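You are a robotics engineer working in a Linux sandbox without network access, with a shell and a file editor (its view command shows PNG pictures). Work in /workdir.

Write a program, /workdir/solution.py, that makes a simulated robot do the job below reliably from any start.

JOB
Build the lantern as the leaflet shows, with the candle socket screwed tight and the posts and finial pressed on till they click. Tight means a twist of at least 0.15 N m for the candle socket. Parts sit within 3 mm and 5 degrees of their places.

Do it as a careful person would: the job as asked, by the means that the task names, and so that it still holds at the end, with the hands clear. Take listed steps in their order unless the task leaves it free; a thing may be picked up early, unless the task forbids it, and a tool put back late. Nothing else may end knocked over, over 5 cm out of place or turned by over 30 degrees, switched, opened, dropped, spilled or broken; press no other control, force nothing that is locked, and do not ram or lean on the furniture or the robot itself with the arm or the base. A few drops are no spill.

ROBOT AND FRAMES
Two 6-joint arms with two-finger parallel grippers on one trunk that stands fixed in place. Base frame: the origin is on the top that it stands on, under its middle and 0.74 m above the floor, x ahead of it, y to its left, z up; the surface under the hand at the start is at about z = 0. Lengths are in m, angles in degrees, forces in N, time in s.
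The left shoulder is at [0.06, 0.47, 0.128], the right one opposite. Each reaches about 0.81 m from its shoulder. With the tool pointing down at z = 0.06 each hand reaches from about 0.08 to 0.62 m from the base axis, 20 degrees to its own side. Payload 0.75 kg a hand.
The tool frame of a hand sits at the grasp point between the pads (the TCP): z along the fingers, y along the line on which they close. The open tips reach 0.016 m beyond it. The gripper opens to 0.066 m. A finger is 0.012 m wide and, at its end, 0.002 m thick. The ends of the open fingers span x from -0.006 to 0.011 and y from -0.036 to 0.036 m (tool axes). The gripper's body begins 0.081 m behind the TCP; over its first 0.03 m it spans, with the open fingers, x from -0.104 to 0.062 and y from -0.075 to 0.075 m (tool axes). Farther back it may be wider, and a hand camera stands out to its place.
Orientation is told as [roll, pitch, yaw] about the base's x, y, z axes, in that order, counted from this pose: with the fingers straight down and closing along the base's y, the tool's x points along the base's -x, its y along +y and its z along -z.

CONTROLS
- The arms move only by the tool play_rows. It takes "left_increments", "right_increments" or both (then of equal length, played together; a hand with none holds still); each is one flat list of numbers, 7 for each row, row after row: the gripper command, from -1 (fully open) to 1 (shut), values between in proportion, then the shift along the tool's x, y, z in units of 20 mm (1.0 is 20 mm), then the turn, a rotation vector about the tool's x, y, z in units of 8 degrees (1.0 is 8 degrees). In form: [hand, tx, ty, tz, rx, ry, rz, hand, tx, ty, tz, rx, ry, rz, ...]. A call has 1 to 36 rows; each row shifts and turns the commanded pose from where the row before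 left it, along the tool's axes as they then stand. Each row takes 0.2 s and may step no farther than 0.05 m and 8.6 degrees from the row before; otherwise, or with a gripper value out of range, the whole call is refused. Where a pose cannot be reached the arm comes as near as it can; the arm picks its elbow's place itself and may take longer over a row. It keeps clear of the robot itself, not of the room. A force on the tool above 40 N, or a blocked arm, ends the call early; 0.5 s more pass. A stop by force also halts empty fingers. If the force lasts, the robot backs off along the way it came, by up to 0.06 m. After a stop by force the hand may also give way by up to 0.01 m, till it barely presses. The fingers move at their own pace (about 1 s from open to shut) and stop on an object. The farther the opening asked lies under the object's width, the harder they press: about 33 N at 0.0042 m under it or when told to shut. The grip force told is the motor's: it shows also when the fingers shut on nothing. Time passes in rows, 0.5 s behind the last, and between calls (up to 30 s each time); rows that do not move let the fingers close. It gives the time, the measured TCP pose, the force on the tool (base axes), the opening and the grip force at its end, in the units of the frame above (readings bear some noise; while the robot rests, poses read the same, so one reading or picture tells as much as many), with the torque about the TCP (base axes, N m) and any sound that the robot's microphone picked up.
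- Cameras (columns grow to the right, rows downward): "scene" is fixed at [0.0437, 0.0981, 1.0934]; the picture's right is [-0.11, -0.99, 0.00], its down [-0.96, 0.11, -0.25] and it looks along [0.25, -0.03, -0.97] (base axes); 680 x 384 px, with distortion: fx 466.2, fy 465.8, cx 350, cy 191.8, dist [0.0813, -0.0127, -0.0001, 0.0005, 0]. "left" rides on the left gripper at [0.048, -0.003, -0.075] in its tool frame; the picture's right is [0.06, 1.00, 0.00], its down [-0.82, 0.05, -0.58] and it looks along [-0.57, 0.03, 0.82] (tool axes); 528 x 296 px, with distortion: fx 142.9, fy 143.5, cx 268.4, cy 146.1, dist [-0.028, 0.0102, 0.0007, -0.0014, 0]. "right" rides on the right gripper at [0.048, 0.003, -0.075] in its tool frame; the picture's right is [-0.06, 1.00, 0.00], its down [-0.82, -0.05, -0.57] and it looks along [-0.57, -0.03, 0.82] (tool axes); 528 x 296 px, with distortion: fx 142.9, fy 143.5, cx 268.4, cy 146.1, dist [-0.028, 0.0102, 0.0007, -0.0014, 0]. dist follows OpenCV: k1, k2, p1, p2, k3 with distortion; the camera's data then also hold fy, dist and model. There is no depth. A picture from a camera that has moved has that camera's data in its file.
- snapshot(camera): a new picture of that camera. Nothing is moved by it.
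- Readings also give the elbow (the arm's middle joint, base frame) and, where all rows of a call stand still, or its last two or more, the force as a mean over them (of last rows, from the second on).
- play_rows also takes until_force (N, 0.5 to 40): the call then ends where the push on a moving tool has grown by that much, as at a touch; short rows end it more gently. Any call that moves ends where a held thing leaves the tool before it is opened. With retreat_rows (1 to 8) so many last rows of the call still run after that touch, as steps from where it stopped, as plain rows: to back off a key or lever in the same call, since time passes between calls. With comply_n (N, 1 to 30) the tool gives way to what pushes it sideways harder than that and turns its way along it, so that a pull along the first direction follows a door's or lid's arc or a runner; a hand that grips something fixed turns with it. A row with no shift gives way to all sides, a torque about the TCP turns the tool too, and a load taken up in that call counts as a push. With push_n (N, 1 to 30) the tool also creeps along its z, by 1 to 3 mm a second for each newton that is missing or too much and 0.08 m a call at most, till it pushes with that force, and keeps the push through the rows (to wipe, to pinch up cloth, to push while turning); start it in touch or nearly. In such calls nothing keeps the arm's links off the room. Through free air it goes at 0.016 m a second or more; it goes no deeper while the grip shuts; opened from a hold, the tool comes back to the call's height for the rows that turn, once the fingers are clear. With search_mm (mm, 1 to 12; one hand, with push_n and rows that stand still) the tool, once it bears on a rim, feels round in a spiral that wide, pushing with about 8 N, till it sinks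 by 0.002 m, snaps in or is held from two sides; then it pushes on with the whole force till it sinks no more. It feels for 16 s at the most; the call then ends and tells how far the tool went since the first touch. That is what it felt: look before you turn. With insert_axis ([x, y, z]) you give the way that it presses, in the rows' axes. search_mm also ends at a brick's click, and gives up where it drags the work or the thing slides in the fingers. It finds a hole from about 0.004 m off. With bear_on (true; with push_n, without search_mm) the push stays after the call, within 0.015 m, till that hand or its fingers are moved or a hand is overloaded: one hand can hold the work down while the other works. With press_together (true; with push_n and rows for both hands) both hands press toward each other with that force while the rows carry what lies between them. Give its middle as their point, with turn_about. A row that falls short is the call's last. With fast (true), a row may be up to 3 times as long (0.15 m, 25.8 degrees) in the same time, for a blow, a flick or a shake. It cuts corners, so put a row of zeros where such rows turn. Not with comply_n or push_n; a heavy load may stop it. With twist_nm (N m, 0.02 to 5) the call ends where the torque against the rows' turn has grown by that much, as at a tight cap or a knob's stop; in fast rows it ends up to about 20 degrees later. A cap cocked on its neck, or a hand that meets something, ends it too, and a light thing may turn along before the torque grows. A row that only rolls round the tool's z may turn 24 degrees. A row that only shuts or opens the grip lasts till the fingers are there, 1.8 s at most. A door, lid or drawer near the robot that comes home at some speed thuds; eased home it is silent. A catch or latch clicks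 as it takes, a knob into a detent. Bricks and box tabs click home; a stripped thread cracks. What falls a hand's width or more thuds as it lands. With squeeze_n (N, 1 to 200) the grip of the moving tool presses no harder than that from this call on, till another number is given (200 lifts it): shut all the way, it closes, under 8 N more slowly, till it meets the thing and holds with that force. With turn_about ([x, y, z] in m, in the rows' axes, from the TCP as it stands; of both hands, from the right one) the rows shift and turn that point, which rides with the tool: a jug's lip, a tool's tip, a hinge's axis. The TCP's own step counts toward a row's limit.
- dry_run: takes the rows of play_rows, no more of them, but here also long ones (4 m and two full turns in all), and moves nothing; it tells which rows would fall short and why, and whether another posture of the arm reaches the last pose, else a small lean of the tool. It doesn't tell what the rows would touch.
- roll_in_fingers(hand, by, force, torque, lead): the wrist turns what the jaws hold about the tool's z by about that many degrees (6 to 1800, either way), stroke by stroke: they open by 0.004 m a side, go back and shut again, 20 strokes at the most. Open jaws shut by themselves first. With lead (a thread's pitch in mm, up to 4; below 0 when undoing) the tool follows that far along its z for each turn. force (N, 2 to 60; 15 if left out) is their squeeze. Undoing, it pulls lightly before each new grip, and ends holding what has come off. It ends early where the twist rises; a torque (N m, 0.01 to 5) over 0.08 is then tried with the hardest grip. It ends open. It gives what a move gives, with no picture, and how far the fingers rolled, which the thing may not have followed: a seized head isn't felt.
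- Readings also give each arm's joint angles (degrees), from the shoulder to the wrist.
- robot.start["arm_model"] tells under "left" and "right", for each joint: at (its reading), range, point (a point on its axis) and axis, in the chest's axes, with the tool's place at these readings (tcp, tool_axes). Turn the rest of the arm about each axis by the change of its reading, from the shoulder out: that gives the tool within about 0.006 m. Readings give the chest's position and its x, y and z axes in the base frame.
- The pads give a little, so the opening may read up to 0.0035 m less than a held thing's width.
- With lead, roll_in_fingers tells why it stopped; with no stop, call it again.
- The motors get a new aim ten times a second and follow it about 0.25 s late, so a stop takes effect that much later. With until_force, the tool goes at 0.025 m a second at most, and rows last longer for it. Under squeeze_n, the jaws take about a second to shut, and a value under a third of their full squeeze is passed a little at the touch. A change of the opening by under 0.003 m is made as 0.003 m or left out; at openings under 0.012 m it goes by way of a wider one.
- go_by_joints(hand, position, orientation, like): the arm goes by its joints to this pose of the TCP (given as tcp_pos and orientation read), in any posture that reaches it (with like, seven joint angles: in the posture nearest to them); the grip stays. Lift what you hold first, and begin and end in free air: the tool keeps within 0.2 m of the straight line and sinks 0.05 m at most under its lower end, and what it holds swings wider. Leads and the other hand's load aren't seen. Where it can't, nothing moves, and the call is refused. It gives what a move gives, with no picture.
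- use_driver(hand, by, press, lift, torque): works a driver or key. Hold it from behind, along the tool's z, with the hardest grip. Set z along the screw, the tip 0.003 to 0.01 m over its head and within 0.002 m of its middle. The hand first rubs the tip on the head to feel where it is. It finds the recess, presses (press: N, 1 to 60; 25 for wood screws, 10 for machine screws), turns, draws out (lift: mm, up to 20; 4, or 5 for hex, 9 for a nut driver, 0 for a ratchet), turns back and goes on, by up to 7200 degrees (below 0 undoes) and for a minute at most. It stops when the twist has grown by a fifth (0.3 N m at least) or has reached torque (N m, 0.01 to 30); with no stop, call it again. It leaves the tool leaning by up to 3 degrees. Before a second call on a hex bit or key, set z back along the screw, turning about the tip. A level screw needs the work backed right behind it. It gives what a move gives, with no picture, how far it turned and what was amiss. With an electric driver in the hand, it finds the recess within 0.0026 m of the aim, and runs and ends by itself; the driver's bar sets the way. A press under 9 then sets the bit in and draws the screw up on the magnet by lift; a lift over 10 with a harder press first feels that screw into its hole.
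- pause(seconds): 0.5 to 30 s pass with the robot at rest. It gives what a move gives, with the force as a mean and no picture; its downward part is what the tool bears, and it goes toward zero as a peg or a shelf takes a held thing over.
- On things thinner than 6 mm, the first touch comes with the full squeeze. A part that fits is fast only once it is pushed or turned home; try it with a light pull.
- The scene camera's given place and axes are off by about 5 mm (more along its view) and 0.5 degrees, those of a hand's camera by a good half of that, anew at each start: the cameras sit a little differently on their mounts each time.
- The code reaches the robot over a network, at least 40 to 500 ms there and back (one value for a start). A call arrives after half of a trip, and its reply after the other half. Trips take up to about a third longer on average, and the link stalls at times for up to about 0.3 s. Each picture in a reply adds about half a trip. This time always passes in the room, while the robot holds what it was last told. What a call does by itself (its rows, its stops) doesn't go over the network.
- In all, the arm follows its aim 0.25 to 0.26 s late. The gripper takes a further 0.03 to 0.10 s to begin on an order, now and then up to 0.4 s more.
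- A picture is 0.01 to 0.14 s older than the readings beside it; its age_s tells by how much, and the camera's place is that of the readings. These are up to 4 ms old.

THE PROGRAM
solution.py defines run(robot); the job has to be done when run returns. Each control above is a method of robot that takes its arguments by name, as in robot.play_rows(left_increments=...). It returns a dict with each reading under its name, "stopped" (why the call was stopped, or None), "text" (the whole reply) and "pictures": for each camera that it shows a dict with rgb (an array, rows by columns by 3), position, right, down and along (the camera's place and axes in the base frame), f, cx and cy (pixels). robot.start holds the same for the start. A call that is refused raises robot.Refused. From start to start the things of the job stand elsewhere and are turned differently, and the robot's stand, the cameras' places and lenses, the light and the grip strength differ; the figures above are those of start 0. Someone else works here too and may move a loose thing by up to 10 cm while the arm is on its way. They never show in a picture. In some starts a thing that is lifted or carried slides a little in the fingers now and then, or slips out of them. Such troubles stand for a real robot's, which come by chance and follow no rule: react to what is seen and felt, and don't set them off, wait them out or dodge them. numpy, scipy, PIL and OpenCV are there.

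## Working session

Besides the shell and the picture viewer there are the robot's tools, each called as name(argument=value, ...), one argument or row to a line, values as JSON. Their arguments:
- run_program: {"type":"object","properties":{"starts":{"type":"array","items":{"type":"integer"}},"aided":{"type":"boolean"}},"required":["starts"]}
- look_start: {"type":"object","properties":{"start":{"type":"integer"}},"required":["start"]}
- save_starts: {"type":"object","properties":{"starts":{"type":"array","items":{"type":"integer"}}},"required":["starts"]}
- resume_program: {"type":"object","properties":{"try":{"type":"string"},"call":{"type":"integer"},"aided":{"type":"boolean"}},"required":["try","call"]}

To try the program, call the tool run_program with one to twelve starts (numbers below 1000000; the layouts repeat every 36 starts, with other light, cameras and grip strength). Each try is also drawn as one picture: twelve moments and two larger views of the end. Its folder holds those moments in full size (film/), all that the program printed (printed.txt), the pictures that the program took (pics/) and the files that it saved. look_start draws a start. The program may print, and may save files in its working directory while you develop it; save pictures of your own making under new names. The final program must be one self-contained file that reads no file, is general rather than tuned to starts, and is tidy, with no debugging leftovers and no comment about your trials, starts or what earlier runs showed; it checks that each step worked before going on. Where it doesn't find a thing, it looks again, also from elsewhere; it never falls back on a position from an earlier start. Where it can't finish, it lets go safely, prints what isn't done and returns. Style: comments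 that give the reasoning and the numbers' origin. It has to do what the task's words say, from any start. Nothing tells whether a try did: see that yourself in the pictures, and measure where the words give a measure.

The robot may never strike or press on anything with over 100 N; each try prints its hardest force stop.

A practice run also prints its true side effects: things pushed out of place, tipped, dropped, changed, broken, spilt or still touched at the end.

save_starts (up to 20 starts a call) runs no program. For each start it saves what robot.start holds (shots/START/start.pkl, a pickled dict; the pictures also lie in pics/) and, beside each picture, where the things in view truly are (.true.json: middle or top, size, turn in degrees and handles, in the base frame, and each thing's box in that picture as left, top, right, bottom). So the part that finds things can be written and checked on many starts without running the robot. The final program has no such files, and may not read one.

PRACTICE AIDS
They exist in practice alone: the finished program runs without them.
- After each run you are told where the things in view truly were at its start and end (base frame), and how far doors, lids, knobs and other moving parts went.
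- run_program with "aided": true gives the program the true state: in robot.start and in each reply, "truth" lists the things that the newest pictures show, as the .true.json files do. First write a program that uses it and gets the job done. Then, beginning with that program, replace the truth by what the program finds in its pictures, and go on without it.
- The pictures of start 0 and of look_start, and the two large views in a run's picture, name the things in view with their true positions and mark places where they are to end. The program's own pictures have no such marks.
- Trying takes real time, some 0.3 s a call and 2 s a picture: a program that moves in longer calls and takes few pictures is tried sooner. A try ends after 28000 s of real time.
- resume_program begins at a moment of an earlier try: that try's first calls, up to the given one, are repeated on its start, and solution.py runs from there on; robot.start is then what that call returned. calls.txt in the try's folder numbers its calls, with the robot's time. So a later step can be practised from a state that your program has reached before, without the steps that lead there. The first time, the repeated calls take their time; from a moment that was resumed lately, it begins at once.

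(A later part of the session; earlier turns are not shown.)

```bash
cd /workdir; cat src/10_kin.py src/20_shapes.py
```

```text
"""Builds the leaflet's lantern with two arms.

The parts are found by laying their outlines over the pictures. One Kalman filter holds the places
of all parts together with the errors of the arms' readings, so every picture also calibrates the
arm that took it. Each part is then taken with a grip that reaches both the part and its place
clear of everything else, lined up by eye, set down by feel, and checked.

Poses are 4 x 4 matrices. Lengths are in m and angles in radians unless a name says otherwise.
"""
import collections
import contextlib
import copy
import functools
import itertools

import cv2
import numpy as np
from scipy.spatial import ConvexHull
from scipy.spatial.transform import Rotation

MM = 0.001
DEG = np.pi / 180
UP = np.array([0.0, 0.0, 1.0])
HANDS = ("left", "right")
OTHER = {"left": "right", "right": "left"}


class Trouble(Exception):
    """A step did not work; the text says what was seen or felt."""


class NoWay(Trouble):
    """An arm cannot get to a pose; nothing has moved."""


# ---------------------------------------------------------------------------------- poses

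def pose(position=(0, 0, 0), axes=None):
    result = np.eye(4)
    result[:3, 3] = position
    if axes is not None:
        result[:3, :3] = axes
    return result


def turn(axis, angle):
    """Rotation about axis 0, 1 or 2; an array of angles gives a stack of matrices."""
    angle = np.asarray(angle, float)
    i, j = (axis + 1) % 3, (axis + 2) % 3
    result = np.zeros(angle.shape + (3, 3))
    result[..., axis, axis] = 1
    result[..., i, i] = result[..., j, j] = np.cos(angle)
    result[..., j, i] = np.sin(angle)
    result[..., i, j] = -np.sin(angle)
    return result


def spin(vector):
    return Rotation.from_rotvec(vector).as_matrix()


def spin_of(axes):
    return Rotation.from_matrix(axes).as_rotvec()


def inverse(frame):
    return pose(-frame[:3, 3] @ frame[:3, :3], frame[:3, :3].T)


def carry(frame, points):
    return np.asarray(points) @ frame[:3, :3].T + frame[:3, 3]


def nudged(frame, twist):
    """The frame shifted by twist[:3] and turned about its own origin by twist[3:]."""
    return pose(frame[:3, 3] + twist[:3], spin(twist[3:]) @ frame[:3, :3])


def raised(frames, height):
    result = np.array(frames)
    result[..., 2, 3] += height
    return result


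def miss(frame, other):
    """Distance and angle between two poses."""
    return np.linalg.norm(frame[:3, 3] - other[:3, 3]), np.linalg.norm(spin_of(frame[:3, :3].T @ other[:3, :3]))


def lever(offset):
    """Turns the twist of a frame into that of a point fixed to it at this offset."""
    result = np.eye(6)
    result[:3, 3:] = np.cross(offset, np.eye(3))
    return result


def both(axes):
    return np.kron(np.eye(2), axes)


def unit(vector):
    return vector / (np.linalg.norm(vector, axis=-1, keepdims=True) + 1e-12)


def heading(vector):
    return np.arctan2(vector[1], vector[0])


def angle_between(a, b):
    return np.arccos(np.clip(unit(a) @ unit(b), -1, 1))


# ---------------------------------------------------------------------------------- the arms

# The tool's axes at orientation [0, 0, 0]: fingers down, hand camera on the robot's side.
FINGERS_DOWN = np.diag([-1.0, 1.0, -1.0])
# Link lengths and joint ranges as robot.start["arm_model"] gives them; its third joint is fixed
# and left out. The two arms count their first, fourth and last joint in opposite senses.
SHOULDER = {"left": np.array([0.06, 0.47, 0.128]), "right": np.array([0.06, -0.47, 0.128])}
SENSE = {"left": -1.0, "right": 1.0}
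UPPER_ARM = np.array([0.0596, 0.0, 0.300])
FOREARM, WRIST_TO_TCP = 0.300, 0.1997
# The ranges are narrowed by a few degrees, the size of the readings' error. A straight elbow
# (11 degrees) and a straight wrist (0) are kept away from, as rows cannot steer through them.
JOINT_LOW = np.array([-150, -95, 26, -165, 14, -170]) * DEG
JOINT_HIGH = np.array([150, 66, 168, 165, 121, 170]) * DEG


def links(hand, joints):
    """Poses of the upper arm, the forearm and the tool, for one row of joints or many."""
    q = np.moveaxis(np.asarray(joints), -1, 0)
    sense = SENSE[hand]
    upper = turn(2, sense * q[0]) @ turn(1, q[1])
    fore = upper @ turn(1, q[2])
    tool = fore @ turn(2, sense * q[3]) @ turn(1, q[4]) @ turn(2, sense * q[5])
    elbow = SHOULDER[hand] + upper @ UPPER_ARM
    tcp = elbow + FOREARM * fore[..., 2] + WRIST_TO_TCP * tool[..., 2]
    frames = np.zeros((3,) + q.shape[1:] + (4, 4))
    frames[..., 3, 3] = 1
    for frame, axes, at in zip(frames, (upper, fore, tool), (SHOULDER[hand], elbow, tcp)):
        frame[..., :3, :3], frame[..., :3, 3] = axes, at
    return frames


def forward(hand, joints):
    return links(hand, joints)[2]


def jacobian(hand, joints):
    frames = forward(hand, joints + np.vstack([np.zeros(6), 1e-6 * np.eye(6)]))
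    return np.hstack([frames[1:, :3, 3] - frames[0, :3, 3],
                      spin_of(frames[1:, :3, :3] @ frames[0, :3, :3].T)]).T / 1e-6


def solve(hand, tool):
    """Joints for one tool pose or many, elbow up and wrist bent down; ranges are not checked."""
    x, y, z = np.moveaxis(tool[..., :3, 3] - WRIST_TO_TCP * tool[..., :3, 2] - SHOULDER[hand], -1, 0)
    upper, kink = np.linalg.norm(UPPER_ARM), np.arctan2(UPPER_ARM[0], UPPER_ARM[2])
    bend = np.arccos(np.clip((x * x + y * y + z * z - upper**2 - FOREARM**2) / (2 * upper * FOREARM), -1, 1))
    lean = np.arctan2(np.hypot(x, y), z) - np.arctan2(FOREARM * np.sin(bend), upper + FOREARM * np.cos(bend))
    rest = turn(1, -lean - bend) @ turn(2, -np.arctan2(y, x)) @ tool[..., :3, :3]
    sense = SENSE[hand]
    return np.stack([sense * np.arctan2(y, x), lean - kink, bend + kink,
                     sense * np.arctan2(rest[..., 1, 2], rest[..., 0, 2]), np.arccos(np.clip(rest[..., 2, 2], -1, 1)),
                     sense * np.arctan2(rest[..., 2, 1], -rest[..., 2, 0])], axis=-1)


def joint_room(joints):
    """How far the joint nearest to the end of its range is from it; below 0 is out of reach."""
    return np.minimum(joints - JOINT_LOW, JOINT_HIGH - joints).min(axis=-1)


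def tool_axes(towards, lean):
    """Fingers leaning from straight down towards a heading. They close square to that heading,
    and the hand camera is on the side that they lean away from (for a lean below 0, on top)."""
    return turn(2, towards) @ turn(1, -lean) @ FINGERS_DOWN


# ---------------------------------------------------------------------------------- shapes

class Shape:
    """Convex pieces, each of one material. Sizes are given in mm."""

    def __init__(self, creases=False):
        self.creases = creases      # whether edges within one material show well enough to use
        self.planes, self.materials, self.corners = [], [], []
        self.lines, self.rings, self.cones = [], [], []
        self.bulk = []              # (middle, half sizes) of what the arms have to keep clear of

    def piece(self, material, corners):
        corners = np.asarray(corners, float) * MM
        planes = ConvexHull(corners).equations
        self.planes.append(planes[np.unique(planes.round(5), axis=0, return_index=True)[1]])
        self.materials.append(MATERIALS.index(material))
        self.corners.append(corners)
        self.radius = np.linalg.norm(np.vstack(self.corners), axis=1).max()
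        return self

    def box(self, material, half, low, high, at=(0, 0), top=None):
        """A block, or with the half sizes of its top a stump of a pyramid."""
        signs = np.array([(1, 1), (-1, 1), (-1, -1), (1, -1)])
        foot = np.c_[signs * half + at, [low] * 4]
        head = np.c_[signs * (half if top is None else top) + at, [high] * 4]
        self.lines += list(zip(head * MM, np.roll(head, 1, 0) * MM))
        if high - low > 0.5:        # anything thinner is a mark on a face: a hole or a groove
            self.lines += list(zip(foot * MM, np.roll(foot, 1, 0) * MM)) + list(zip(foot * MM, head * MM))
        return self.piece(material, np.vstack([foot, head]))

    def lathe(self, material, profile, at=(0, 0)):
        """A turned piece from (radius, height) pairs, bottom up."""
        around = np.arange(16) * np.pi / 8
        for (r0, z0), (r1, z1) in zip(profile, profile[1:]):
            if z1 > z0:
                self.piece(material, [(at[0] + r * np.cos(a), at[1] + r * np.sin(a), z)
                                      for r, z in ((r0, z0), (r1, z1)) for a in around])
            if z1 - z0 > 0.5:
                self.cones.append(np.array([*at, r0, z0, r1, z1]) * MM)
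        flat = profile[-1][1] - profile[0][1] <= 0.5
        for r, z in profile[-1 if flat else 0:]:
            ring = np.array([*at, r, z]) * MM
            self.rings = [other for other in self.rings if np.abs(other - ring).max() > 0.2 * MM] + [ring]
        return self

    def bowl(self, material, section):
        """A hollow turned wall from its section: inner foot, inner rim, outer rim, outer foot."""
        for start in np.arange(16) * np.pi / 8:
            self.piece(material, [(1.01 * r * np.cos(a), 1.01 * r * np.sin(a), z)
                                  for r, z in section for a in (start, start + np.pi / 8)])
        self.rings += [np.array([0, 0, r, z]) * MM for r, z in section[2:]]
        self.cones.append(np.array([0, 0, *section[3], *section[2]]) * MM)
        return self

    def fills(self, half, low, high, at=(0, 0)):
        """Room that the shape takes up: a block, or for a single half size a cylinder."""
        self.bulk.append((np.array([*at, (low + high) / 2]) * MM, np.append(half, (high - low) / 2) * MM))
        return self

    def padded(self, margin):
        self.bulk = [(middle, half + margin) for middle, half in self.bulk]
        return self

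    def outline(self, eye, step):
        """Points about a step apart on all edges as seen from the eye, with their directions."""
        lines = list(self.lines)
        for x, y, r0, z0, r1, z1 in self.cones:
            off = eye[:2] - (x, y)
            cosine = (r0 + (r1 - r0) * (eye[2] - z0) / (z1 - z0)) / (np.hypot(*off) + 1e-9)
            if abs(cosine) < 1:
                for a in heading(off) + np.arccos(cosine) * np.array([1, -1]):
                    lines.append([np.array([x + r * np.cos(a), y + r * np.sin(a), z])
                                  for r, z in ((r0, z0), (r1, z1))])
        points, directions = [], []
        for a, b in lines:
            count = int(np.clip(np.linalg.norm(b - a) / step, 1, 40))
            points.append(a + (np.arange(count)[:, None] + 0.75) / (count + 0.5) * (b - a))
            directions.append(np.tile(unit(b - a), (count, 1)))
        for x, y, r, z in self.rings:
            count = int(np.clip(2 * np.pi * r / step, 6, 90))
            a = np.arange(count) * 2 * np.pi / count
            points.append(np.c_[x + r * np.cos(a), y + r * np.sin(a), np.full(count, z)])
            directions.append(np.c_[-np.sin(a), np.cos(a), np.zeros(count)])
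        return np.vstack(points), np.vstack(directions)

    def cast(self, eye, rays, shrink=0.0):
        """Distance along each ray to the first piece (infinite for none), and its material."""
        depth, material = np.full(len(rays), np.inf), np.zeros(len(rays), int)
        for planes, kind in zip(self.planes, self.materials):
            height = planes[:, :3] @ eye + planes[:, 3] + shrink
            slope = rays @ planes[:, :3].T
            crossing = -height / np.where(np.abs(slope) < 1e-9, 1e-9, slope)
            enter = np.where(slope < -1e-9, crossing, 0).max(axis=1)
            leave = np.where(slope < -1e-9, np.inf, crossing).min(axis=1)
            hit = (enter < leave) & (enter < depth)
            depth[hit], material[hit] = enter[hit], kind
        return depth, material


# How each material looks: mean and spread of log green, log red/green and log green/blue, with
# the table's own colour taken off. "robot" is never trusted as a backdrop.
PALETTE = {
    "table": ((0.00, 0.00, 0.00), (0.22, 0.03, 0.07)),
    "mahogany": ((-1.10, 0.47, 0.16), (0.30, 0.12, 0.14)),
    "hole": ((-2.30, 0.40, -0.05), (0.40, 0.22, 0.16)),
    "pine": ((-0.38, 0.22, 0.35), (0.32, 0.07, 0.11)),
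    "groove": ((-1.30, 0.32, 0.44), (0.45, 0.11, 0.19)),
    "oak": ((-0.80, 0.31, 0.30), (0.55, 0.08, 0.13)),
    "brass": ((-0.70, 0.31, 0.76), (0.40, 0.09, 0.26)),
    "brass wall": ((-0.95, 0.36, 0.62), (0.55, 0.12, 0.33)),      # mirrors what is round it
    "tin": ((-0.20, 0.02, 0.00), (0.38, 0.06, 0.14)),
    "tin wall": ((-0.55, 0.04, 0.04), (0.35, 0.04, 0.09)),
    "wax": ((0.05, 0.00, -0.04), (0.25, 0.04, 0.09)),
    "red": ((-1.50, 1.30, 0.08), (0.42, 0.30, 0.13)),
    "green": ((-0.60, -0.60, 0.62), (0.36, 0.22, 0.20)),
    "blue": ((-1.08, -0.30, -0.78), (0.28, 0.18, 0.18)),
    "yellow": ((-0.21, 0.17, 1.12), (0.24, 0.07, 0.26)),
    "red glass": ((-1.60, 1.03, 0.07), (0.75, 0.55, 0.16)),
    "green glass": ((-0.80, -0.10, 0.36), (0.50, 0.26, 0.28)),
    "blue glass": ((-1.25, 0.00, -0.48), (0.58, 0.20, 0.35)),
    "yellow glass": ((-0.55, 0.34, 1.09), (0.20, 0.09, 0.48)),
    "shelf": ((-0.70, 0.38, 0.65), (0.45, 0.08, 0.20)),
    "paper": ((0.05, -0.01, -0.14), (0.20, 0.03, 0.05)),
    "finger": ((-1.60, 0.00, -0.10), (0.35, 0.10, 0.15)),
    "print": ((-0.87, 0.15, 0.24), (0.45, 0.25, 0.16)),
    "robot": ((0.00, 0.00, 0.00), (9.00, 9.00, 9.00)),
}
MATERIALS = list(PALETTE)
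MEANS, SPREADS = np.array(list(PALETTE.values())).transpose(1, 0, 2)
MOTLEY = ("print", "red glass", "green glass", "blue glass", "yellow glass")

# The parts, measured in the hand cameras' pictures. Each stands upright on its origin, as it does
# in the lantern, except that a post's origin is at its shoulder, over the tenon.
BASE_TOP, POST_OFFSET = 36 * MM, 55 * MM
CORNERS = ((1, 1), (-1, 1), (-1, -1), (1, -1))


def base_shape(step=18, top=36, stud=2.9, tip=49.4, half=78, hole=7.6, at=55):
    shape = Shape().box("mahogany", half, step, top).box("print", 84, 0, step - 3).box("mahogany", 84, step - 3, step)
    for x, y in CORNERS:
        shape.box("hole", hole, top, top + 0.05, at=(at * x, at * y))
    return shape.lathe("brass", [(stud, top), (stud, tip), (1.5, 52)]).fills((84, 84), 0, 36).fills(3, 36, 52)


def dish_shape(foot=24.1, rim=27.7, high=11, wall=1.3, floor=1.8, inner=22.9, hole=3.6):
    shape = Shape(creases=True).lathe("tin", [(inner, floor - 0.4), (inner, floor)])
    shape.bowl("tin wall", [(inner, floor), (rim - wall, high), (rim, high), (foot, 0)])
    return shape.lathe("table", [(hole, floor), (hole, floor + 0.05)]).fills(27.5, 0, 12)


def socket_shape(stem=8.9, neck=14.2, shoulder=18.9, cup=14.4, high=38.5, bore=10.7):
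    shape = Shape().lathe("brass wall", [(stem, 0), (stem, neck), (cup, shoulder), (cup, high - 0.1)])
    shape.lathe("brass", [(cup, high - 0.1), (cup, high)]).lathe("groove", [(bore, high), (bore, high + 0.05)])
    return shape.fills(14.3, 18, 39).fills(9, 0, 18)


def candle_shape(radius=9.8, high=57):
    return Shape(creases=True).lathe("wax", [(radius, 0), (radius, high)]).fills(10, 0, 61)


def post_shape(half=11.6, high=130, peg=4.2, tip=141.8, groove=2.6):
    shape = Shape(creases=True).box("pine", half, 0, high).box("pine", 6.5, -14, 0)
    shape.box("groove", (half + 0.05, groove), 0.1, high - 8).box("groove", (groove, half + 0.05), 0.1, high - 8)
    return shape.lathe("pine", [(peg, high), (peg, high + 5), (1.5, tip)]).fills((11.5, 11.5), 0, 130).fills(5, -14, 141)


def pane_shape(colour, half=47.6, thick=1.8, high=127.6, border=9.3):
    shape = Shape().box(colour + " glass", (half - border, 0.6), border, high - border)
    for side in (1, -1):
        shape.box(colour, (border / 2, thick), 0, high, at=(side * (half - border / 2), 0))
    shape.box(colour, (half - border, thick), 0, border).box(colour, (half - border, thick), high - border, high)
    return shape.fills((48, 2), 0, 128)


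def frame_shape(outer=71.8, inner=40.2, high=12.8, hole=5.4):
    shape = Shape()
    middle, bar = (outer + inner) / 2, (outer - inner) / 2
    for side in (1, -1):
        for half, at in (((outer, bar), (0, side * middle)), ((bar, inner), (side * middle, 0))):
            shape.box("mahogany", half, 0, high, at).fills(half, 0, high, at)
    for x, y in CORNERS:
        shape.lathe("hole", [(hole, high), (hole, high + 0.05)], at=(55 * x, 55 * y))
    return shape


def roof_shape(eaves=66, low=12, ridge=16, high=48, chimney=15.9, cap=67.5, pin=3.7, lip=38):
    shape = Shape(creases=True).box("tin", eaves, low, high, top=ridge).box("tin", lip, 0, low)
    shape.lathe("tin", [(chimney, high), (chimney, cap)]).lathe("brass", [(pin, cap), (pin, 75), (1.2, 79)])
    for half, bottom in ((66, 12), (53, 21), (41, 30), (28, 39)):
        shape.fills((half, half), bottom, bottom + 9)
    return shape.fills((lip, lip), 0, 12).fills(16, 48, 68).fills(4, 68, 79)


def finial_shape(collar=10.7, neck=12, belly=13.8, waist=19.4, upper=10.7, shoulder=29.1, crown=2, high=34):
    profile = [(collar, 0), (collar, neck), (belly, waist), (upper, shoulder), (crown, high)]
    return Shape().lathe("red", profile).fills(14, 0, 34)


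def holder_shape(long=108, wide=24.3, step=6, high=24):
    return Shape().box("oak", (108, 30), 0, step).box("oak", (long, wide), step, high).fills((108, 30), 0, 24)


def rack_shape(step=8, high=34, cheek=6.0, half=39):
    shape = Shape().box("oak", (40, 90), 0, step)
    for slot, side in itertools.product(PANE_SLOTS, (1, -1)):
        shape.box("oak", (half, cheek / 2), step, high, at=(0, slot / MM + side * (2.5 + cheek / 2)))
    return shape.fills((40, 90), 0, 34)


def shelves_shape(gap=260, wide=421, deep=215, high=115, slab=14):
    """The two shelves at the back of the table; the origin lies midway between their fronts."""
    shape = Shape().fills((20, 900), 0, 900, at=(deep + 30, 0))     # the wall behind them
    for side in (1, -1):
        at = (deep / 2, side * (gap + wide / 2))
        shape.box("shelf", (deep / 2, wide / 2), high - slab, high, at).fills((deep / 2, wide / 2), 0, high, at)
        for y in np.linspace(gap + 7, gap + wide - 7, 4):
            shape.box("shelf", (deep / 2 - 2, 6), 0, high - slab, at=(deep / 2, side * y))
        shape.fills((45, 140), high, high + 85, at=(105, side * (gap + 280)))   # their tins
    return shape


def leaflet_shape(half=210, high=305):
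    return Shape().box("paper", (1, half), 0, high).fills((30, half), 0, high, at=(28, 0))


# Where the posts stand along their holder's x and the panes along their rack's y.
POST_SLOTS = np.array([-84, -28, 28, 84]) * MM
PANE_SLOTS = np.array([-69, -23, 23, 69]) * MM


def finger_shape(width, tip=16, near=8.3, far=-1.5, root=-28, flare=7.6, slope=25, side=19.8):
    """The two fingers' sharp edges in the tool frame, which show where the hand camera sits."""
    shape = Shape()
    for s in (1, -1):
        def at(x, y, z):
            return np.array([x, s * (width / MM / 2 + y), z])
        a, b, c, d = at(near, 0, tip), at(far, 0, tip), at(root, flare, -55), at(side, slope, -40)
        shape.piece("finger", [a, b, c, d, at(near, 1.5, tip), at(far, 1.5, tip), at(root, slope, -55)])
        shape.lines += [(a * MM, b * MM), (b * MM, (b + 0.85 * (c - b)) * MM),
                        (at(near, 1.5, tip) * MM, (0.4 * at(near, 1.5, tip) + 0.6 * d) * MM)]
    return shape


ARM_GAP = 12 * MM       # extra room round an arm: between two arms the errors of both add up


@functools.lru_cache(None)
def hand_shape(width):
    """What the hand hides, with a millimetre or two to spare."""
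    shape = Shape()
    for s in (1, -1):
        for sections in (((17.5, -5.5, 7, -0.7, 4), (-40, -25, 20, -0.7, 27), (-58, -33, 22, -0.7, 28)),
                         ((-38, -30, 22, 2, 27), (-47, -33, 29.5, 2, 27.5), (-57, -33, 29.5, 2, 27.5),
                          (-80, -33, 20, 2, 28))):
            shape.piece("robot", [(x, s * (width / MM / 2 + y), z) for z, x0, x1, y0, y1 in sections
                                  for x in (x0, x1) for y in (y0, y1)])
    for half, low, high, x in (((28, 80), -98, -74, -6), ((44, 44), -225, -95, 0), ((40, 30), -138, -88, -80)):
        shape.box("robot", half, low, high, at=(x, 0)).fills(half, low, high, at=(x, 0))
    reach = width / MM / 2
    shape.fills((14, reach + 14), -15, 17).fills((30, reach + 27), -75, -15)
    return shape.fills((22, 14), -110, -66, at=(42, 0)).padded(ARM_GAP)


def limb_shapes():
    """Upper arm and forearm, each in its own frame, stout enough to cover their motors."""
    upper, fore = Shape(), Shape()
    for limb, half, low, high, x in ((upper, (35, 55), -30, 320, 0), (upper, (60, 55), 260, 345, 35),
                                     (fore, (35, 55), -30, 90, 0), (fore, (30, 30), 90, 210, 0),
                                     (fore, (40, 45), 200, 335, 0)):
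        limb.box("robot", half, low, high, at=(x, 0)).fills(half, low, high, at=(x, 0))
    return upper.padded(ARM_GAP), fore.padded(ARM_GAP)


def stand_shape():
    """The arms' feet, the pole between them with its head, and the wall on the right, in the base frame."""
    shape = Shape().lathe("robot", [(58, 0), (58, 30), (40, 90)]).fills(58, 0, 90)
    shape.piece("robot", [(x + dx, y, z) for x, z in ((0, 60), (-165, 565)) for dx in (-22, 22) for y in (-20, 20)])
    for y in (470, -470):
        shape.lathe("robot", [(105, 0), (105, 15), (70, 15), (60, 130)], at=(60, y))
        shape.box("robot", (60, 45), 0, 50, at=(-60, y)).fills(105, 0, 15, at=(60, y)).fills(68, 0, 150, at=(60, y))
    shape.box("robot", (38, 52), 660, 720, at=(-115, 0)).box("robot", (22, 20), 550, 740, at=(-160, 0))
    for z in range(90, 600, 85):
        shape.fills((38, 22), z, z + 85, at=((18 - z) / 3.06, 0))
    return shape.fills((70, 55), 600, 750, at=(-130, 0)).fills((900, 20), 0, 900, at=(0, -790))
```

```bash
cd /workdir; cat src/30_vision.py
```

```text
# ---------------------------------------------------------------------------------- pictures

class Picture:
    def __init__(self, camera, data):
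        self.camera = camera
        left, _, right = np.linalg.svd(np.array([data["right"], data["down"], data["along"]]).T)
        self.given = pose(data["position"], left @ right)
        self.focal = np.array([data["f"], data.get("fy", data["f"])])
        self.centre = np.array([data["cx"], data["cy"]])
        self.dist = np.array(data.get("dist", [0] * 5), float)
        self.rgb = np.asarray(data["rgb"], np.float32)
        self.light = (self.rgb / 255) ** 2.2    # a blurred edge is symmetric in light, not in levels
        self.size = np.array(self.rgb.shape[1::-1])
        self.tint = self.tints(0.6)

    def tints(self, blur):
        """The three colour measures of the palette. Their steps across an edge do not depend on the
        light's strength or cast; the 12 keeps the grain of dark pixels from counting as colour."""
        r, g, b = np.moveaxis(np.log(cv2.GaussianBlur(self.rgb, (0, 0), blur) + 12), 2, 0)
        return np.dstack([g, r - g, g - b])

    def pixels(self, points):
        """Where points given in the camera's frame show."""
        x, y = np.moveaxis(points[..., :2] / np.maximum(points[..., 2:], 1e-3), -1, 0)
        r2 = np.minimum(x * x + y * y, 6)
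        k1, k2, p1, p2, k3 = self.dist
        gain = 1 + r2 * (k1 + r2 * (k2 + r2 * k3))
        return np.stack([x * gain + 2 * p1 * x * y + p2 * (r2 + 2 * x * x),
                         y * gain + p1 * (r2 + 2 * y * y) + 2 * p2 * x * y], -1) * self.focal + self.centre

    def rays(self, pixels):
        """Unit directions of pixels, in the camera's frame."""
        matrix = np.array([[self.focal[0], 0, self.centre[0]], [0, self.focal[1], self.centre[1]], [0, 0, 1]])
        flat = cv2.undistortPointsIter(np.asarray(pixels, float).reshape(-1, 1, 2), matrix, self.dist,
                                       None, None, (cv2.TERM_CRITERIA_COUNT, 12, 0)).reshape(-1, 2)
        return unit(np.c_[flat, np.ones(len(flat))])

    def inside(self, pixels, margin=4):
        return ((pixels > margin) & (pixels < self.size - 1 - margin)).all(axis=-1)


def sample(image, pixels, mode=cv2.INTER_LINEAR):
    """Values of an image at a two-dimensional array of pixels."""
    return cv2.remap(image, pixels.astype(np.float32), None, mode, borderMode=cv2.BORDER_REPLICATE)


def step_tests():
    """For each pair of materials, the weights that turn the colour step between them into 1 and no
    step into 0 (Fisher's discriminant), and whether the two differ enough to tell its sign."""
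    step = MEANS[:, None] - MEANS[None]
    variance = SPREADS[:, None] ** 2 + SPREADS[None] ** 2
    distinct = (step**2 / variance).sum(axis=2)
    return step / variance / np.maximum(distinct, 1e-6)[..., None], distinct > 1.6**2


STEP_WEIGHTS, STEP_SIGNED = step_tests()


def first_hits(scene, eye, rays, shrink=0.0):
    """Distance to and material of what each ray meets first among (shape, pose) pairs."""
    depth, material = np.full(len(rays), np.inf), np.zeros(len(rays), int)
    for shape, frame in scene:
        offset = frame[:3, 3] - eye
        near = np.flatnonzero(np.linalg.norm(np.cross(rays, offset), axis=1) < shape.radius)
        if len(near):
            d, m = shape.cast(-offset @ frame[:3, :3], rays[near] @ frame[:3, :3], shrink)
            closer = d < depth[near]
            depth[near[closer]], material[near[closer]] = d[closer], m[closer]
    return depth, material


class Edges:
    """The edges of one shape that a picture should show, with the colour step expected at each."""
    SIDE = 1.25     # px to either side of an edge at which its colours are read: just past the blur

    def __init__(self, picture, camera, shape, frame, scene, margin=4):
        self.picture = picture
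        eye = camera[:3, 3]
        step = 2.5 * max(np.linalg.norm(frame[:3, 3] - eye) - shape.radius / 2, 0.07) / picture.focal[0]
        self.local, self.along = shape.outline(carry(inverse(frame), eye), step)
        self.project(camera, frame)
        self.keep(picture.inside(self.pixel, margin) & (self.seen[:, 2] > 0.015) & (self.stretch > 0.25))
        if len(self):
            rays = carry(frame, self.local) - eye
            self.keep(first_hits(scene, eye, unit(rays), 0.3 * MM)[0] > np.linalg.norm(rays, axis=1))
        self.signed, self.weights = np.zeros(len(self), bool), np.zeros((len(self), 3))
        self.crease, self.between = self.signed, np.zeros((len(self), 2), int)
        if len(self):
            sides = np.vstack([self.pixel + self.SIDE * self.normal, self.pixel - self.SIDE * self.normal])
            a, b = first_hits(scene, eye, picture.rays(sides) @ camera[:3, :3].T)[1].reshape(2, -1)
            self.signed, self.weights, self.crease = STEP_SIGNED[a, b], STEP_WEIGHTS[a, b], a == b
            self.between = np.c_[a, b]
            own = np.isin(self.between, shape.materials).any(axis=1)
            vague = [MATERIALS.index("robot")] + [kind for kind in shape.materials if MATERIALS[kind] in MOTLEY]
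            self.keep(own & ~np.isin(self.between, vague).any(axis=1) & (shape.creases | ~self.crease))

    @staticmethod
    def of_all(picture, camera, things):
        """The edges of several (shape, pose) pairs as one set, hidden by nothing but each other
        and going on past the picture's border."""
        first, *rest = (Edges(picture, camera, shape, frame, things, -120) for shape, frame in things)
        for name, value in list(vars(first).items()):
            if isinstance(value, np.ndarray):
                setattr(first, name, np.concatenate([value] + [getattr(edges, name) for edges in rest]))
        return first

    def __len__(self):
        return len(self.local)

    def keep(self, which):
        for name, value in list(vars(self).items()):
            if isinstance(value, np.ndarray):
                setattr(self, name, value[which])

    def project(self, camera, frame):
        """Pixels and normals of the edges, and how the pixels move with a twist of the shape."""
        relative = inverse(camera) @ frame
        self.seen = carry(relative, self.local)
        self.pixel = self.picture.pixels(self.seen)
        slope = np.stack([self.picture.pixels(self.seen + 1e-5 * axis) - self.pixel
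                          for axis in camera[:3, :3]], axis=2) / 1e-5
        arm = self.local @ frame[:3, :3].T
        self.motion = np.concatenate([slope, np.cross(arm[:, None], slope)], axis=2)
        tangent = np.einsum("nij,nj->ni", slope, self.along @ frame[:3, :3].T)
        self.stretch = np.linalg.norm(tangent, axis=1) * self.seen[:, 2] / self.picture.focal[0]
        self.normal = unit(tangent)[:, ::-1] * (-1, 1)

    def response(self, tint, pixels, side):
        """How much of the expected step shows (1 is all) for rows of trial pixels, one per edge."""
        step = sample(tint, pixels + side * self.normal) - sample(tint, pixels - side * self.normal)
        # Where the sign is unknown, a step of a fifth in brightness or a tenth in hue counts in full.
        plain = np.linalg.norm(step * (5, 10, 8), axis=2)
        return np.where(self.signed, (step * self.weights).sum(axis=2), plain)

    def score(self, tint, pixels, side):
        full = np.where(self.signed, 1.0, np.where(self.crease, 0.3, 0.7))
        return np.clip(self.response(tint, pixels, side), -0.3, 1) @ full / full.sum()

    def likeness(self, tint, covered, pixels, side):
        """A stricter score, for a search far and wide: both sides of an edge must also have their
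        materials' colours. The tint is taken against the table's; covered pixels count as a miss."""
        merit = np.clip(self.response(tint, pixels, side), 0, 1)
        for sign, material in zip((1, -1), self.between.T):
            # The blur mixes about a quarter of the other side in.
            spread = np.hypot(SPREADS[material], 0.25 * (MEANS[self.between[:, 0]] - MEANS[self.between[:, 1]]))
            off = (sample(tint, pixels + sign * side * self.normal) - MEANS[material]) / spread
            merit *= np.clip(1.5 - np.square(off).sum(axis=2) / 10, 0, 1)
        counts = np.where(self.crease, 0.3, 1)
        return (merit * (sample(covered, pixels, cv2.INTER_NEAREST) == 0)) @ counts / counts.sum()

    def measure(self, reach):
        """Offset in px of each edge along its normal, to a fraction of a pixel, and the trust in it."""
        offsets = np.arange(-reach - 0.75, reach + 0.76, 0.25)
        line = self.pixel + offsets[:, None, None] * self.normal
        across = 0.7 * self.normal[:, ::-1] * (1, -1)
        light = sum(sample(self.picture.light, line + k * across, cv2.INTER_CUBIC) for k in (-1, 0, 1)) / 3
        slope = np.linalg.norm(light[4:] - light[:-4], axis=2)
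        levels = 255 * np.maximum(light, 0) ** (1 / 2.2)
        contrast = np.linalg.norm(levels[5:-1] - levels[1:-5], axis=2)
        peak = (slope[1:-1] >= slope[:-2]) & (slope[1:-1] > slope[2:])
        offsets = offsets[3:-3]
        trust = np.clip(self.response(self.picture.tint, line[3:-3], self.SIDE) / 0.6, 0, 1) * peak
        trust *= np.clip(contrast / 8, 0, 1)        # the grain alone makes slopes of 2 to 4 levels
        best = (trust * np.sqrt(contrast) * np.exp(-(offsets[:, None] / reach) ** 2)).argmax(axis=0)
        each = np.arange(len(self))
        before, top, after = (slope[best + k, each] for k in range(3))
        fine = 0.125 * (before - after) / np.minimum(before - 2 * top + after, -1e-9)
        return offsets[best] + np.clip(fine, -0.2, 0.2), trust[best, each]


# ---------------------------------------------------------------------------------- what is where

class Body:
    """A thing with a pose relative to its parent: the table (None), a hand, or another body."""

    def __init__(self, name, shape, block, rests):
        self.name, self.shape, self.block = name, shape, block
        self.rests = rests      # the poses in which it can lie, each with the turn after which it repeats
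        self.parent, self.local = None, None        # no pose until it is found

    @property
    def known(self):
        return self.local is not None and (not isinstance(self.parent, Body) or self.parent.known)


class World:
    """A Kalman filter over the poses of the things and the errors of arms and cameras."""
    # Joint offsets that turn the hand by the told 2 to 6 degrees; the wrist's are the largest.
    OFFSET = np.array([1.0, 0.8, 0.8, 2.2, 1.5, 2.2]) * DEG
    # Each arm as a whole also stands a few millimetres off its told place.
    FOOT = np.array([4 * MM, 3 * MM, 2 * MM, 0.25 * DEG, 0.25 * DEG, 0.05 * DEG])
    # What fixed offsets do not explain (sag and play); it is forgotten as the arm moves on.
    PLAY = np.array([0.7 * MM] * 3 + [0.2 * DEG] * 3)
    MOUNT = np.array([3 * MM] * 3 + [0.3 * DEG] * 3)
    SCENE = np.array([5 * MM, 5 * MM, 10 * MM] + [0.5 * DEG] * 3)

    def __init__(self, start):
        self.state, self.spread = np.zeros(0), np.zeros((0, 0))
        self.bodies = {}
        self.random = np.random.default_rng(0)
        self.offset, self.foot, self.play, self.mount, self.seat, self.joints, self.width = ({} for _ in range(7))
        for hand in HANDS:
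            self.offset[hand], self.foot[hand] = self.grow(self.OFFSET), self.grow(self.FOOT)
            self.play[hand], self.mount[hand] = self.grow(self.PLAY), self.grow(self.MOUNT)
            self.seat[hand] = inverse(read_pose(start, hand)) @ Picture(hand, start["pictures"][hand]).given
            self.joints[hand] = solve(hand, read_pose(start, hand))
            self.width[hand] = start[hand + "_width"]
        self.mount["scene"] = self.grow(self.SCENE)
        self.seat["scene"] = Picture("scene", start["pictures"]["scene"]).given
        self.stand, self.limbs = stand_shape(), limb_shapes()

    def grow(self, sigma):
        count = len(self.state)
        self.state, self.spread = np.pad(self.state, (0, 6)), np.pad(self.spread, (0, 6))
        self.spread[count:, count:] = np.diag(np.square(sigma))
        return slice(count, count + 6)

    def add(self, name, shape, *rests):
        self.bodies[name] = Body(name, shape, self.grow(np.zeros(6)), rests)
        return self.bodies[name]

    def save(self):
        return self.state.copy(), self.spread.copy(), [(body, body.parent, body.local) for body in self.bodies.values()]

    def restore(self, saved):
        self.state, self.spread = saved[0].copy(), saved[1].copy()
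        for body, parent, local in saved[2]:
            body.parent, body.local = parent, local

    def put(self, body, local, sigma, parent=None):
        """Starts a body's pose afresh."""
        body.local, body.parent = local, parent
        self.spread[body.block], self.spread[:, body.block] = 0, 0
        self.loosen(body, sigma)

    def loosen(self, body, sigma):
        """Allows for a shift and a turn, in the parent's axes; what a hand holds turns about the grip."""
        root = (lever(body.local[:3, 3]) if body.parent in HANDS else np.eye(6)) * sigma
        self.spread[body.block, body.block] += root @ root.T

    def read_joints(self, hand, joints):
        kept = np.exp(-np.abs(joints - self.joints[hand]).sum() / (40 * DEG))
        self.joints[hand], block = joints, self.play[hand]
        self.state[block] *= kept
        self.spread[block] *= kept
        self.spread[:, block] *= kept
        self.spread[block, block] += np.diag(self.PLAY**2) * (1 - kept**2)

    def footing(self, hand):
        return nudged(pose(SHOULDER[hand]), self.state[self.foot[hand]]) @ pose(-SHOULDER[hand])

    def locate(self, thing):
        """True pose of a body, a hand's tool or the table, and how it twists with the state."""
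        slopes = np.zeros((6, len(self.state)))
        if thing is None:
            return np.eye(4), slopes
        if thing in HANDS:
            joints = self.joints[thing] + self.state[self.offset[thing]]
            tool = self.footing(thing) @ forward(thing, joints)
            slopes[:, self.offset[thing]], slopes[:, self.play[thing]] = jacobian(thing, joints), np.eye(6)
            slopes[:, self.foot[thing]] = lever(tool[:3, 3] - SHOULDER[thing])
            return nudged(tool, self.state[self.play[thing]]), slopes
        return self.riding(thing.parent, thing.local, thing.block)

    def riding(self, parent, local, block):
        carrier, slopes = self.locate(parent)
        frame = carrier @ local
        slopes = lever(frame[:3, 3] - carrier[:3, 3]) @ slopes
        slopes[:, block] += both(carrier[:3, :3])
        return frame, slopes

    def camera(self, name):
        block = self.mount[name]
        return self.riding(name if name in HANDS else None, nudged(self.seat[name], self.state[block]), block)

    def pose(self, thing):
        return self.locate(thing)[0]

    def relative(self, thing, other):
        """Slopes of one (pose, slopes) pair's twist against another's, in the base frame's axes."""
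        return thing[1] - lever(thing[0][:3, 3] - other[0][:3, 3]) @ other[1]

    def hand_over(self, body, parent, sigma):
        """Gives a body a new parent where it now is; sigma is how far it may shift as that happens."""
        own, carrier = self.locate(body), self.locate(parent)
        change = np.eye(len(self.state))
        change[body.block] = both(carrier[0][:3, :3].T) @ self.relative(own, carrier)
        self.spread = change @ self.spread @ change.T
        body.local, body.parent = inverse(carrier[0]) @ own[0], parent
        self.loosen(body, sigma)

    def correct(self, change):
        self.state += change
        for body in self.bodies.values():
            if body.local is not None:
                body.local = nudged(body.local, change[body.block])

    def joints_for(self, hand, tool):
        """The joint readings at which the tool truly has this pose."""
        play, tool = self.state[self.play[hand]], np.array(tool)
        tool[..., :3, :3] = spin(-play[3:]) @ tool[..., :3, :3]
        tool[..., :3, 3] -= play[:3]
        return solve(hand, inverse(self.footing(hand)) @ tool) - self.state[self.offset[hand]]

    def links(self, hand, joints):
        return self.footing(hand) @ links(hand, joints + self.state[self.offset[hand]])

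    def arm(self, hand, joints):
        """An arm's parts as (shape, pose) pairs."""
        return list(zip((*self.limbs, hand_shape(round(self.width[hand], 3))), self.links(hand, joints)))

    def load(self, hand):
        return next((body for body in self.bodies.values() if body.parent == hand and body.local is not None), None)

    def family(self, body, local=np.eye(4)):
        """A body and all that rides on it, each with its pose on that body."""
        return [(body, local)] + [member for child in self.bodies.values() if child.parent is body and child.local is not None
                                  for member in self.family(child, local @ child.local)]

    def scene(self, arms=HANDS, without=()):
        """All that can hide or hinder something, as (shape, pose) pairs."""
        things = [(body.shape, self.pose(body)) for body in self.bodies.values()
                  if body.known and body not in without]
        for hand in arms:
            things += self.arm(hand, self.joints[hand])
        return things + [(self.stand, np.eye(4))]

    def search(self, edges, covariance):
        """The twist within the uncertainty at which the edges match best. Wide steps on a blurred
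        picture come first, then ever finer ones round the best trials."""
        values, vectors = np.linalg.eigh(covariance)
        root = vectors * np.sqrt(np.maximum(values, 0))
        motion = edges.motion @ root
        wander = np.sqrt(np.square(motion).sum(axis=(1, 2)).mean())
        if wander < 0.7:
            return np.zeros(6)
        best, scale = np.zeros((1, 6)), 1.3
        while True:
            count = int(np.clip(60 * wander**2, 300, 5000)) if len(best) == 1 else 500
            trials = best[np.arange(count) % len(best)] + scale * self.random.normal(size=(count, 6))
            trials = np.vstack([best, trials])
            coarse = scale * wander > 3
            tint = edges.picture.tints(1.2) if coarse else edges.picture.tint
            pixels = edges.pixel + np.einsum("nij,tj->tni", motion, trials)
            merit = edges.score(tint, pixels, 2.0 if coarse else edges.SIDE) - 0.004 * np.square(trials).sum(axis=1)
            best = trials[np.argsort(-merit)[:10]]
            scale *= 0.5
            if scale * wander < 0.3:
                return root @ best[0]

    def observe(self, picture, body, arms=HANDS, least=0.55):
        """Fits a body's edges to a picture and, if they match, lets the filter learn from it.
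        Returns the share of edges that matched, or None if too little of the body is in view."""
        def view():
            camera, own = self.camera(picture.camera), self.locate(body)
            return camera[0], own[0], self.relative(own, camera)

        def visible(camera, frame):
            return Edges(picture, camera, body.shape, frame, self.scene(arms))

        camera, frame, slopes = view()
        edges = visible(camera, frame)
        if np.sum(~edges.crease) < 10:
            return None
        saved = self.save()
        covariance = slopes @ self.spread @ slopes.T + 1e-13 * np.eye(6)
        edges.keep(self.random.permutation(len(edges))[:150])
        total = self.spread @ slopes.T @ np.linalg.solve(covariance, self.search(edges, covariance))
        self.correct(total)
        camera, frame, slopes = view()
        edges = visible(camera, frame)
        share = 0.0
        for reach in (2.5, 2.0, 1.5, 1.5) if np.sum(~edges.crease) >= 10 else ():
            offset, trust = edges.measure(reach)
            rows = np.einsum("ni,nij->nj", edges.normal, edges.motion)
            covariance = slopes @ self.spread @ slopes.T + 1e-13 * np.eye(6)
            # One edge point is good to 0.3 px, but neighbours err alike: 40 of them count at most.
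            trust = trust * np.where(edges.crease, 0.4, 1)
            weight = trust / 0.3**2 / max(1, trust.sum() / 40)
            twist = np.zeros(6)
            for _ in range(4):
                robust = weight / (1 + ((offset - rows @ twist) / (0.25 * reach)) ** 2)
                information = rows.T @ (robust[:, None] * rows)
                pull = np.linalg.solve(np.eye(6) + information @ covariance,
                                       rows.T @ (robust * (offset + rows @ slopes @ total)))
                twist = covariance @ pull - slopes @ total
            change = self.spread @ slopes.T @ pull - total
            total = total + change
            self.correct(change)
            share = np.mean(((np.abs(offset - rows @ twist) < 0.8) & (trust > 0.35))[~edges.crease])
            camera, frame, slopes = view()
            edges.project(camera, frame)
        # A fit over 6 sigma from what was known is taken for a false match.
        if share < least or pull @ covariance @ pull > 36:
            self.restore(saved)
            return min(share, 0.99 * least)
        gain = self.spread @ slopes.T
        self.spread = self.spread - gain @ np.linalg.solve(np.eye(6) + information @ covariance, information) @ gain.T
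        self.spread = (self.spread + self.spread.T) / 2
        return share

    def track(self, picture, body, jump):
        """Observes a body that may have jumped by about so much. The wider search finds false
        matches more easily, so it only counts where it is clearly the better."""
        before = self.save()
        share = self.observe(picture, body)
        if share is None or share > 0.8:
            return share
        after = self.save()
        self.restore(before)
        self.loosen(body, jump)
        wider = self.observe(picture, body, least=max(0.65, share + 0.17))
        if wider is None or wider < max(0.65, share + 0.17):
            self.restore(after)
            return share
        return wider


def read_pose(reply, hand):
    axes = Rotation.from_euler("xyz", reply[hand + "_orientation"], degrees=True).as_matrix()
    return pose(reply[hand + "_tcp_pos"], axes @ FINGERS_DOWN)
```

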